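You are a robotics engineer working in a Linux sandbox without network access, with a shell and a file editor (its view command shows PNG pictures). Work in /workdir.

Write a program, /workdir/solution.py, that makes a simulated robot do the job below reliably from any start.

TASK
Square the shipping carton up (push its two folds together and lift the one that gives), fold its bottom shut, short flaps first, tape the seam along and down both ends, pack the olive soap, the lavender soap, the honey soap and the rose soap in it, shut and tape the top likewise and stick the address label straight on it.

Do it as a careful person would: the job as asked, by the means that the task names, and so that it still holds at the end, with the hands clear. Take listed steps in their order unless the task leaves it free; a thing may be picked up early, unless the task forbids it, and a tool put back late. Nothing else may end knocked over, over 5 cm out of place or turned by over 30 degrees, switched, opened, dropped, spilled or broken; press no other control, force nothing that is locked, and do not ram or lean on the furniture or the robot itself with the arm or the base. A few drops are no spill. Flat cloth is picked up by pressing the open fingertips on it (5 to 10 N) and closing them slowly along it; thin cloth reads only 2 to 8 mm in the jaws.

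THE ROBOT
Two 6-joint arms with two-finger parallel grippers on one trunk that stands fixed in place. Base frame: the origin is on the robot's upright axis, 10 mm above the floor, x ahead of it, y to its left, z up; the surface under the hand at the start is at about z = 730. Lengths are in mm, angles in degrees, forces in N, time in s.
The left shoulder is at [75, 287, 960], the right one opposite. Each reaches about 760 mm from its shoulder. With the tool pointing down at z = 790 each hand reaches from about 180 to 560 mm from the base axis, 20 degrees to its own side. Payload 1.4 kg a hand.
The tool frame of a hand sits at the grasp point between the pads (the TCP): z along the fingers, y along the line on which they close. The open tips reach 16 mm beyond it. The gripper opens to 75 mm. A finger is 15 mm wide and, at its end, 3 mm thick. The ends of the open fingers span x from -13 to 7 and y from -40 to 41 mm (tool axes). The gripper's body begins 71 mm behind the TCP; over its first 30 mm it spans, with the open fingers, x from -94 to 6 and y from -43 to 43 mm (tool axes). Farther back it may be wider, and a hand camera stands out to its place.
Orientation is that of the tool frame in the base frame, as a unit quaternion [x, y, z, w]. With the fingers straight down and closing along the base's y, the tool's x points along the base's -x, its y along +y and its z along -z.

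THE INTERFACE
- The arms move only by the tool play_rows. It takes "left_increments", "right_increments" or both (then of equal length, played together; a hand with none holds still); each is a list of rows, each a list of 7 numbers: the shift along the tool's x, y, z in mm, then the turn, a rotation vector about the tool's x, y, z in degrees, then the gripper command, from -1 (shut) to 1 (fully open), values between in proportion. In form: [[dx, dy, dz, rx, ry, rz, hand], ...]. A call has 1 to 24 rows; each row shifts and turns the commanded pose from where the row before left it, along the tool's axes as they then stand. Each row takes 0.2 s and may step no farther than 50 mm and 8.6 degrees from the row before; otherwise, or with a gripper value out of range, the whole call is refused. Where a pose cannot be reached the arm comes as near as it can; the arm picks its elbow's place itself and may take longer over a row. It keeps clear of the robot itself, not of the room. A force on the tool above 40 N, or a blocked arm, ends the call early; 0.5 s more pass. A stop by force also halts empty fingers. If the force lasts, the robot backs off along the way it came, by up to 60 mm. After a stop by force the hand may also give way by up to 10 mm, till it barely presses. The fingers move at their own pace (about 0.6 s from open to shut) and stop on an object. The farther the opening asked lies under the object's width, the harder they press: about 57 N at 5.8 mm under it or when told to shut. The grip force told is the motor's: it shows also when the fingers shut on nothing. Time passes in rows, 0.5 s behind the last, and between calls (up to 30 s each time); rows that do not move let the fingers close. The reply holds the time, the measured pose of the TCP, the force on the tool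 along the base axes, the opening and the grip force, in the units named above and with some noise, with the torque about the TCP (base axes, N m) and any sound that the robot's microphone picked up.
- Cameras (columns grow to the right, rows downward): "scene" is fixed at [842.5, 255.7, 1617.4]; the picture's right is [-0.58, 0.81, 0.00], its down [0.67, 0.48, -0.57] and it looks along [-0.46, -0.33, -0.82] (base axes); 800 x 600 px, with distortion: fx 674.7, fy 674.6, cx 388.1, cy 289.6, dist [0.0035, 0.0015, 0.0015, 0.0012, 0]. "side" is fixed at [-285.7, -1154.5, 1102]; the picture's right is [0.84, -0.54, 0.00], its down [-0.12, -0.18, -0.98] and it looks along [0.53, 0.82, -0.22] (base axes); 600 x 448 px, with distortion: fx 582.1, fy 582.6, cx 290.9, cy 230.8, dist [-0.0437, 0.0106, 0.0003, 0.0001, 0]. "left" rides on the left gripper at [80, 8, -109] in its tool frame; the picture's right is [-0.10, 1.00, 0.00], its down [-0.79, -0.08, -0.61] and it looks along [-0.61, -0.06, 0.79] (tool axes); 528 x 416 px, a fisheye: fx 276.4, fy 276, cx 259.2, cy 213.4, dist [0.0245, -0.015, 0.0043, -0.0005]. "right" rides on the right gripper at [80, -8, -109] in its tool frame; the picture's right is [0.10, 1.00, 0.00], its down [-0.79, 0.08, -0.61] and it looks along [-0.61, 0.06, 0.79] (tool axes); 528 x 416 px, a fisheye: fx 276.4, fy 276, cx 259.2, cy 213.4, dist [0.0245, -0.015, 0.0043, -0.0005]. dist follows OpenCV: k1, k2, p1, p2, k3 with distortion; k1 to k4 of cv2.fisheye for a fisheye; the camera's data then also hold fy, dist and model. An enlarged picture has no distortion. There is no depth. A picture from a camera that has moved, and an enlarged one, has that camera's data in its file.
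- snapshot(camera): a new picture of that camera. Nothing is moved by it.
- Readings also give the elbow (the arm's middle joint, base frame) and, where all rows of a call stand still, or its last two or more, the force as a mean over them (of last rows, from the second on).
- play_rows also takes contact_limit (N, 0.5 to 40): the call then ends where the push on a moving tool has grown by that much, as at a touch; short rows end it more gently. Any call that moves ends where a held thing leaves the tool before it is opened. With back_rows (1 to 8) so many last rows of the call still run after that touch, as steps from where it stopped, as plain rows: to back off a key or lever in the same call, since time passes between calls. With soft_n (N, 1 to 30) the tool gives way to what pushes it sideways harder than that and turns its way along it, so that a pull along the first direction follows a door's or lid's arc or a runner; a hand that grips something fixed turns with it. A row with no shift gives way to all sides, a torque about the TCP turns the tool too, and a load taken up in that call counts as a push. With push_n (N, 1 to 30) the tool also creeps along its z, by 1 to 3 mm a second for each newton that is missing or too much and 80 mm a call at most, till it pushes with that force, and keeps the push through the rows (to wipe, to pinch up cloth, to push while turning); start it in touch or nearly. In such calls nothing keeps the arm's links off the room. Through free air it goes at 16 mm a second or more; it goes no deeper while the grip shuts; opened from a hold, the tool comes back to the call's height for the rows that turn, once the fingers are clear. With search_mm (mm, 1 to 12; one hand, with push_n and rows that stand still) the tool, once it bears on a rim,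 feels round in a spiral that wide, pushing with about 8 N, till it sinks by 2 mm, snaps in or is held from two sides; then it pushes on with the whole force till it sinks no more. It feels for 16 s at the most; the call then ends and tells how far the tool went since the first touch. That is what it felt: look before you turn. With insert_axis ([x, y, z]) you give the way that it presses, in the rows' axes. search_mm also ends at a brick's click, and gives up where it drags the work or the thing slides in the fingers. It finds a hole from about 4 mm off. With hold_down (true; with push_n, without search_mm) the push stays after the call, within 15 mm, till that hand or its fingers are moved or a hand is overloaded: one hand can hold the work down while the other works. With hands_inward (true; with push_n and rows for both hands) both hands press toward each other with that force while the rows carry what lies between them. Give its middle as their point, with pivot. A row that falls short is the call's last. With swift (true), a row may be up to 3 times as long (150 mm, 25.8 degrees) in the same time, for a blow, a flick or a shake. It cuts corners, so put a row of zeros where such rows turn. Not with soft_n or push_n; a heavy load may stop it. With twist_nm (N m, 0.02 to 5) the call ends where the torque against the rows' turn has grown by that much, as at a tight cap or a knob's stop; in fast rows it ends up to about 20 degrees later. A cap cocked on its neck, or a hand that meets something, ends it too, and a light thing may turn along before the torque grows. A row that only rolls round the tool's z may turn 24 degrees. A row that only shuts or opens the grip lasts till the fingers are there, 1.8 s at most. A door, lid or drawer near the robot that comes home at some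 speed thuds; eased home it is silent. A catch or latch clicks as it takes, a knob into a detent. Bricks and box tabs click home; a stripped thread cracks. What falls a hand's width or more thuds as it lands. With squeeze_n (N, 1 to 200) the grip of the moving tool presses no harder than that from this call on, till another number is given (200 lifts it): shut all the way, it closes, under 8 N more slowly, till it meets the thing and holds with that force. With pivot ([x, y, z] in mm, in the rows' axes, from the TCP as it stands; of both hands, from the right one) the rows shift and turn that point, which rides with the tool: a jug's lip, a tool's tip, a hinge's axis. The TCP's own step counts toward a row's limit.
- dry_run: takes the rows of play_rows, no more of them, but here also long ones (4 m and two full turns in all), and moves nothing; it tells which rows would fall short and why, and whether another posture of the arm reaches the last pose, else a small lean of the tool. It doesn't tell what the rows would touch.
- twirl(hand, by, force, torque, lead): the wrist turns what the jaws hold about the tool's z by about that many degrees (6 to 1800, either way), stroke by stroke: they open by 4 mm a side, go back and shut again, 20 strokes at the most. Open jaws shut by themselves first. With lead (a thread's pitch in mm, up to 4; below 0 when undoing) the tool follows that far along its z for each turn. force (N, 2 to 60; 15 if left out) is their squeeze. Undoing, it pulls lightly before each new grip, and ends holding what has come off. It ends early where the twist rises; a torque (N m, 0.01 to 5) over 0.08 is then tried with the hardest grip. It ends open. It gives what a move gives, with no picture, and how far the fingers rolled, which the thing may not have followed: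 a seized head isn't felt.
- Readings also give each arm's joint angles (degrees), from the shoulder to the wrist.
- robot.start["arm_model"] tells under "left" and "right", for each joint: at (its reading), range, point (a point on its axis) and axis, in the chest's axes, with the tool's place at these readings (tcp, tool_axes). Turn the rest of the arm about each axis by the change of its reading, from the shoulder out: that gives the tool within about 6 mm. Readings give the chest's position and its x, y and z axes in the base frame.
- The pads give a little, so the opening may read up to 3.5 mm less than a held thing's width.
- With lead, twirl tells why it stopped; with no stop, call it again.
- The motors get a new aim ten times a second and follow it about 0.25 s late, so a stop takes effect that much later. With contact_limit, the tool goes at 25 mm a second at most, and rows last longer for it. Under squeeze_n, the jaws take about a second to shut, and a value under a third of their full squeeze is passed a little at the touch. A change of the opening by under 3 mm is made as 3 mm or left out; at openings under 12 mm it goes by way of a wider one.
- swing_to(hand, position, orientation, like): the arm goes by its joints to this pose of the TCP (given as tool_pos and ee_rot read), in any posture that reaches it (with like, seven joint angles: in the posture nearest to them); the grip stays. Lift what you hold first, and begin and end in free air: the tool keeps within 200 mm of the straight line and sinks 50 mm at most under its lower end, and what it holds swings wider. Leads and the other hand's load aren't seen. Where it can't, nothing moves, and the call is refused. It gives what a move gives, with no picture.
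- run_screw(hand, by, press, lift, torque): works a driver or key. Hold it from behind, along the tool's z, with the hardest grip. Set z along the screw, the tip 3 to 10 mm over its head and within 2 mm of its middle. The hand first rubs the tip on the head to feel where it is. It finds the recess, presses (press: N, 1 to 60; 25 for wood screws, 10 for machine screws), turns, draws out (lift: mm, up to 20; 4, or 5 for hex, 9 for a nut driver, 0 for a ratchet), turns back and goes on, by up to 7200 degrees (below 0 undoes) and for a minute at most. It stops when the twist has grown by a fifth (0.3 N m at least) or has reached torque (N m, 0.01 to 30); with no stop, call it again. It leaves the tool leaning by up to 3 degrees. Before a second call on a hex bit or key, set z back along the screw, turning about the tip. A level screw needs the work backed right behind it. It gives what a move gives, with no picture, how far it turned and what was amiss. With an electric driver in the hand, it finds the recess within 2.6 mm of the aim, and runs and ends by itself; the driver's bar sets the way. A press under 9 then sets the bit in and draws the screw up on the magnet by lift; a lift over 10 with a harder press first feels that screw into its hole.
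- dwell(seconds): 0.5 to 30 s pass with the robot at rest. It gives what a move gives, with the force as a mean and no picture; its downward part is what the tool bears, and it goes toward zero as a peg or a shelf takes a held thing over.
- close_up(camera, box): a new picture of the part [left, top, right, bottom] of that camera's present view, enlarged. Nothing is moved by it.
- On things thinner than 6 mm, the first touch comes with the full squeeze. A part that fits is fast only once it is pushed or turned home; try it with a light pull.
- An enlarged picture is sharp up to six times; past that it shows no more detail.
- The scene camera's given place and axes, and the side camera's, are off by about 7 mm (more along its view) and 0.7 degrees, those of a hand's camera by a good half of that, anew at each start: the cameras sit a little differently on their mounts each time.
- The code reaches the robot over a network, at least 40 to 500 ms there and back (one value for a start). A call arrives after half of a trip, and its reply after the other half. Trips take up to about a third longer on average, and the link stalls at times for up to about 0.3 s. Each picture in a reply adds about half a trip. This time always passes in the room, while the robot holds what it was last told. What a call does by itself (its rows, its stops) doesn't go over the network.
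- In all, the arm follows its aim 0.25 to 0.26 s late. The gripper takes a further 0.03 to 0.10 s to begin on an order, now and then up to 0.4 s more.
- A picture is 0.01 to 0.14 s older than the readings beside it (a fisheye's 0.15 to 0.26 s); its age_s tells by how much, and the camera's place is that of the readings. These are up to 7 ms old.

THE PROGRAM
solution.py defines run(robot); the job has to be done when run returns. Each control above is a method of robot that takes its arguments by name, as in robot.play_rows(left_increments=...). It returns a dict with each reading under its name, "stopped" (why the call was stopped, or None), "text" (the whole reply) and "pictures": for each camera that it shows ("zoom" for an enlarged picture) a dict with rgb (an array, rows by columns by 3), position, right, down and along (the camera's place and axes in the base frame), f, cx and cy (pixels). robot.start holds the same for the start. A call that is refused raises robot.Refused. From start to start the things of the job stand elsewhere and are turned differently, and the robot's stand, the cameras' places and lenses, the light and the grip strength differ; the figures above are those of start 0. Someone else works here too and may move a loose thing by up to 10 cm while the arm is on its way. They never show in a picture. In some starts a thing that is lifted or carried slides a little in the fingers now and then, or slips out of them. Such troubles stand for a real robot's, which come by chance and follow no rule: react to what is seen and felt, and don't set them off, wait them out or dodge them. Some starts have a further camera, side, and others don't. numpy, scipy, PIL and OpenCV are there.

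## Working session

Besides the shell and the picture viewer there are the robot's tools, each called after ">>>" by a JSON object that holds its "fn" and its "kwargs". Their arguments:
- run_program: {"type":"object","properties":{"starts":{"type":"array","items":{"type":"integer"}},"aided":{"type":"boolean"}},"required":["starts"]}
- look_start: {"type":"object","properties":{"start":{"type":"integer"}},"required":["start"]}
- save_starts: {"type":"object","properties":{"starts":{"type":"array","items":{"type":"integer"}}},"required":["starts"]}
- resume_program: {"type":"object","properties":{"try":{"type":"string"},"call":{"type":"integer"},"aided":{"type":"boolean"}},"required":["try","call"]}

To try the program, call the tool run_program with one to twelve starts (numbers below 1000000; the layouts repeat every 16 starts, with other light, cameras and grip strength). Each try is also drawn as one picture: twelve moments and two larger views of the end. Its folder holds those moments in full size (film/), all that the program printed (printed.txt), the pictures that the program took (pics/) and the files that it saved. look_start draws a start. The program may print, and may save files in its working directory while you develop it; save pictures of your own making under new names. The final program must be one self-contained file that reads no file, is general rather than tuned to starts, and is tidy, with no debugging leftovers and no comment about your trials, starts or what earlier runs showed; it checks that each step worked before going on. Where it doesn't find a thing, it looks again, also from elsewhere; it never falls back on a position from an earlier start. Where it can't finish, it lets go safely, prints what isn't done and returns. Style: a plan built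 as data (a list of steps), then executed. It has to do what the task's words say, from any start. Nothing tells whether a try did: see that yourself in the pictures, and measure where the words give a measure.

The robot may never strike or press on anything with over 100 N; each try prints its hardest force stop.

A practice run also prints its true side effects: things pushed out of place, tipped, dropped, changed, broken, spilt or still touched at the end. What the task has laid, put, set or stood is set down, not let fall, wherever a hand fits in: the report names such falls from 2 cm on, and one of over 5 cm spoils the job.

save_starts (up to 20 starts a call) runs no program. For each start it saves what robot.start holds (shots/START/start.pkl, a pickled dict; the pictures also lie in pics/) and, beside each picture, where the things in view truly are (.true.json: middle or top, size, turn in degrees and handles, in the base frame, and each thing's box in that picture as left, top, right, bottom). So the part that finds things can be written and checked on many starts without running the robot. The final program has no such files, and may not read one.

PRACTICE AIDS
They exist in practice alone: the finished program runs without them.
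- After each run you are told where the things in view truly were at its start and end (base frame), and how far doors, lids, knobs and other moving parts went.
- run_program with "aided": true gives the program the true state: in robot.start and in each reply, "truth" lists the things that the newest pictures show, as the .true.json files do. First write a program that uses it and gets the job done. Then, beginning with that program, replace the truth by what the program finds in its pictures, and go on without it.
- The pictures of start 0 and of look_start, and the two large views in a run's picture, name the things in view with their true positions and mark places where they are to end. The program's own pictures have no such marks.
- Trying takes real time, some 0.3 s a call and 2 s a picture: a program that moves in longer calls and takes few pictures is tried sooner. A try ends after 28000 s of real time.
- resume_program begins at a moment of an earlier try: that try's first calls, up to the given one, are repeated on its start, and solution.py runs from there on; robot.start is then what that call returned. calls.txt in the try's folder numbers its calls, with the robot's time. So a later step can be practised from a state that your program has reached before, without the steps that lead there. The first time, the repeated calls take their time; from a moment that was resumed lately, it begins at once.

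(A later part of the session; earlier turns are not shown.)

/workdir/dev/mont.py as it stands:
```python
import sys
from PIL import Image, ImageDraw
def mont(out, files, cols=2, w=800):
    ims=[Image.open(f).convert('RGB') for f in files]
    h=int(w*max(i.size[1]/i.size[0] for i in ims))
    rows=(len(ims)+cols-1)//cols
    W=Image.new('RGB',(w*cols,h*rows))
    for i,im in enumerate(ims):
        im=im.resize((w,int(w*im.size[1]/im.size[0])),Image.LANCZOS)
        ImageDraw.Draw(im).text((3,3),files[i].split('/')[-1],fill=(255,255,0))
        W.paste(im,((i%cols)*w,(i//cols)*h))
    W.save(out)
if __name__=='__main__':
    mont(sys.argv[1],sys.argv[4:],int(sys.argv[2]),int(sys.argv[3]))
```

View /workdir/dev/m1.png

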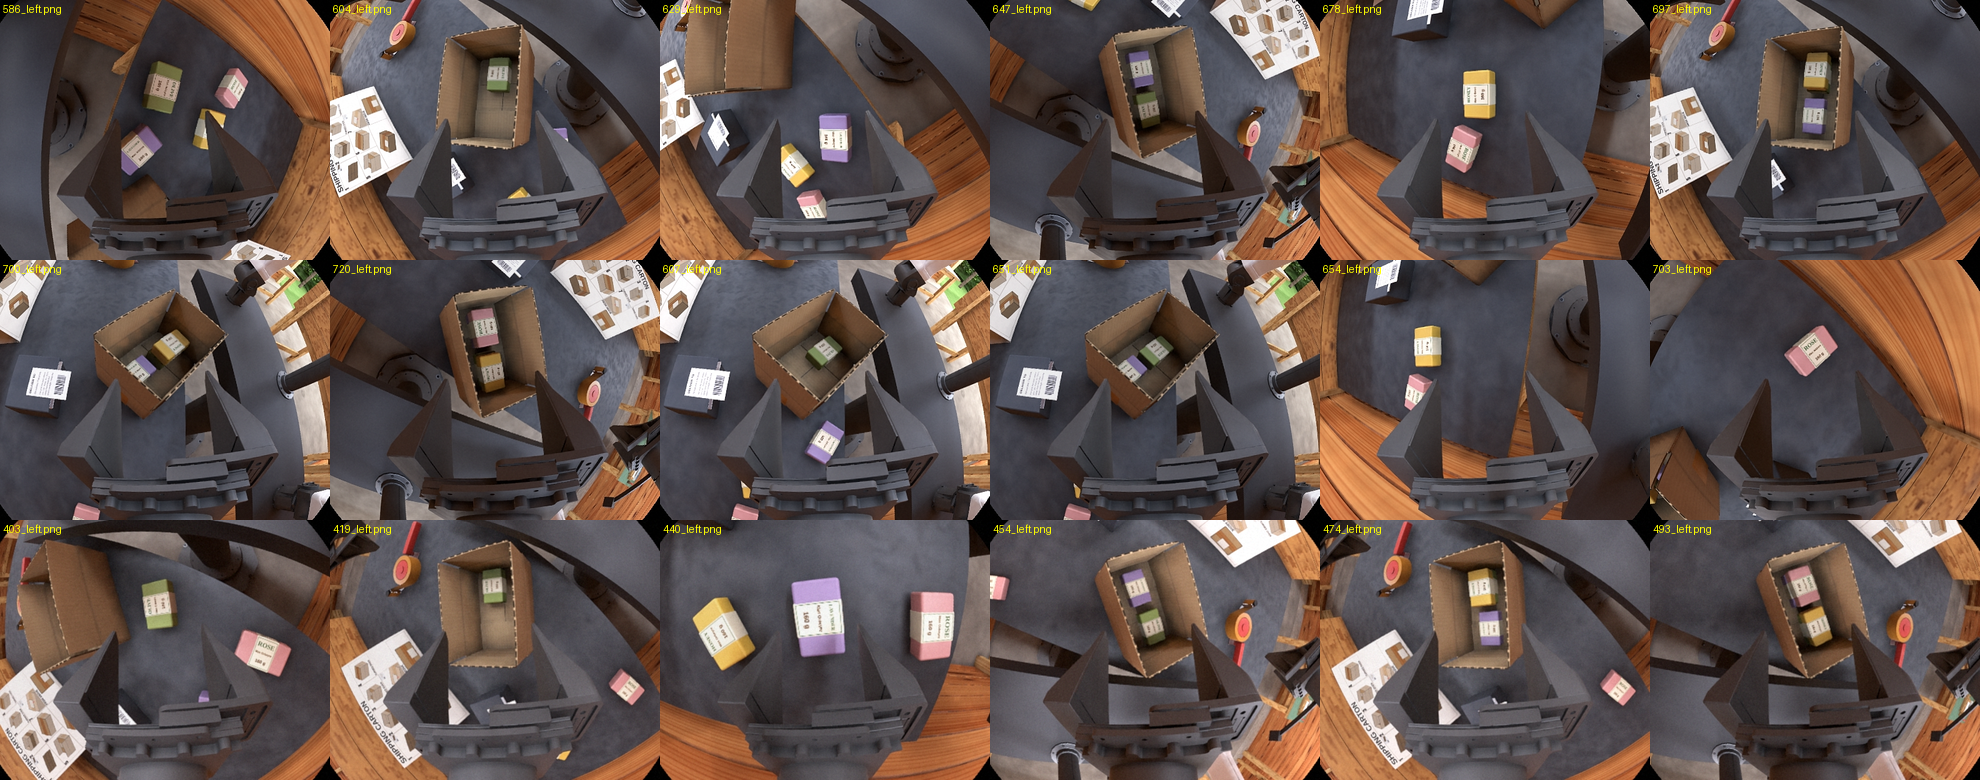

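```bash
cd /workdir && F=""; for s in 280 281 282 283 284 285 286 287 288 289 290 291; do F="$F runs/116_start$s/pics/$(ls runs/116_start$s/pics | grep -v json | tail -1)"; done; python3 dev/mont.py dev/m1.png 4 480 $F; cmp solution.py old/clean_116.py && cmp solution.py runs/116_start280/solution.py && echo same
```

```text
same
```

View /workdir/dev/m1.png

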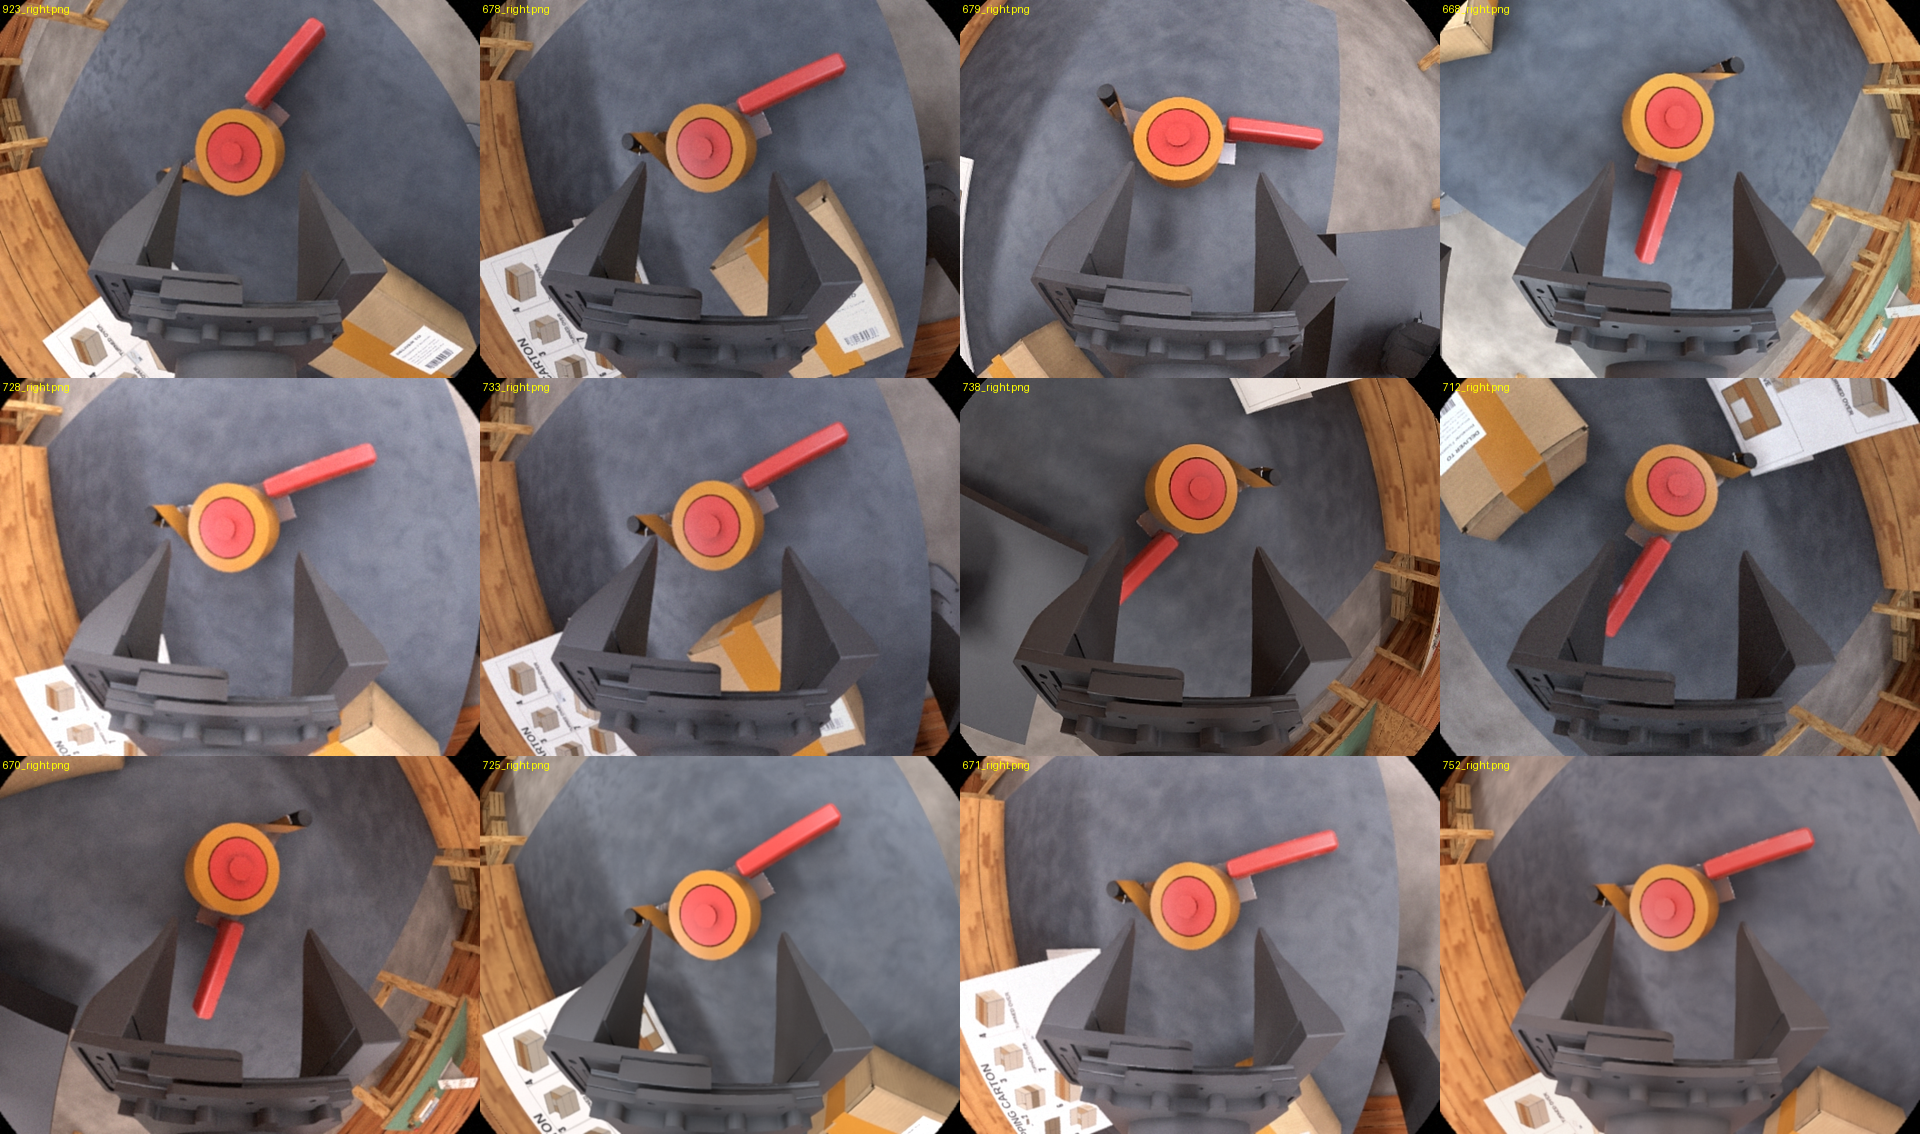

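```bash
cd /workdir && F=""; for s in 280 281 282 283 284 285 286 287 288 289 290 291; do F="$F runs/116_start$s/pics/$(ls runs/116_start$s/pics | grep -v json | tail -2 | head -1)"; done; python3 dev/mont.py dev/m3.png 4 380 $F; grep -H "Could not" runs/116_start*/printed.txt | cut -c1-200
```

```text
runs/116_start280/printed.txt:Could not tape the bottom: stopped in row 24 (right hand): the held thing left the tool; the commanded pose is now the measured one
runs/116_start280/printed.txt:Could not pack soap 2 of 4: the lavender soap is not in the fingers
runs/116_start282/printed.txt:Could not pack soap 4 of 4: the rose soap is not in the fingers
runs/116_start285/printed.txt:Could not pack soap 3 of 4: the honey has been moved
runs/116_start285/printed.txt:Could not pack soap 3 of 4: stopped in row 3 (left hand): the held thing left the tool; the commanded pose is now the measured one
runs/116_start291/printed.txt:Could not pack soap 4 of 4: stopped in row 21 (left hand): the held thing left the tool; the commanded pose is now the measured one
```

View /workdir/dev/m3.png

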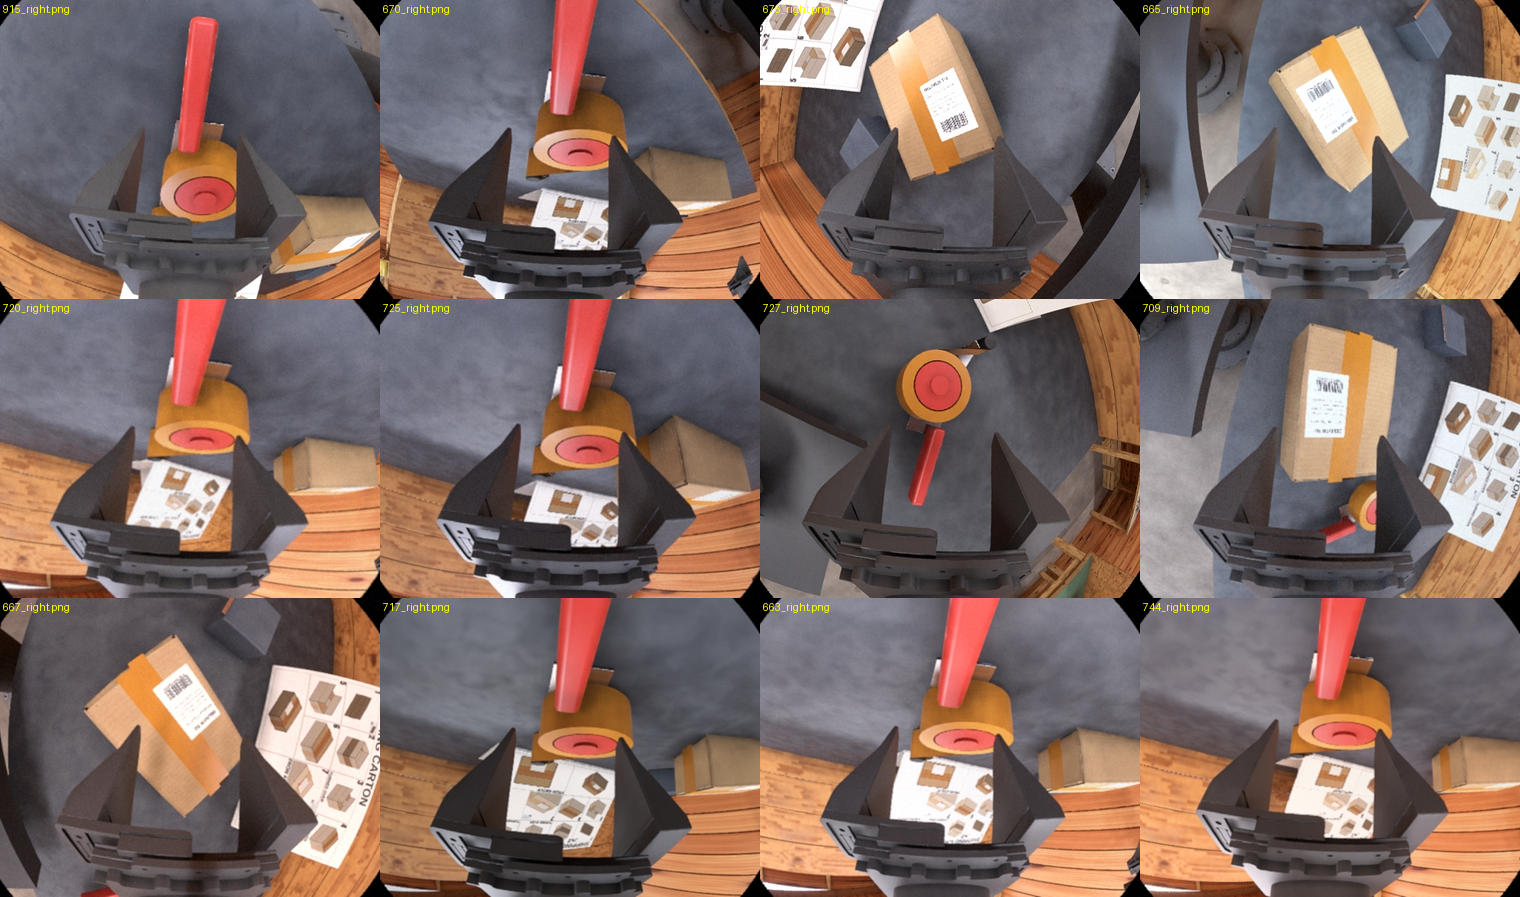

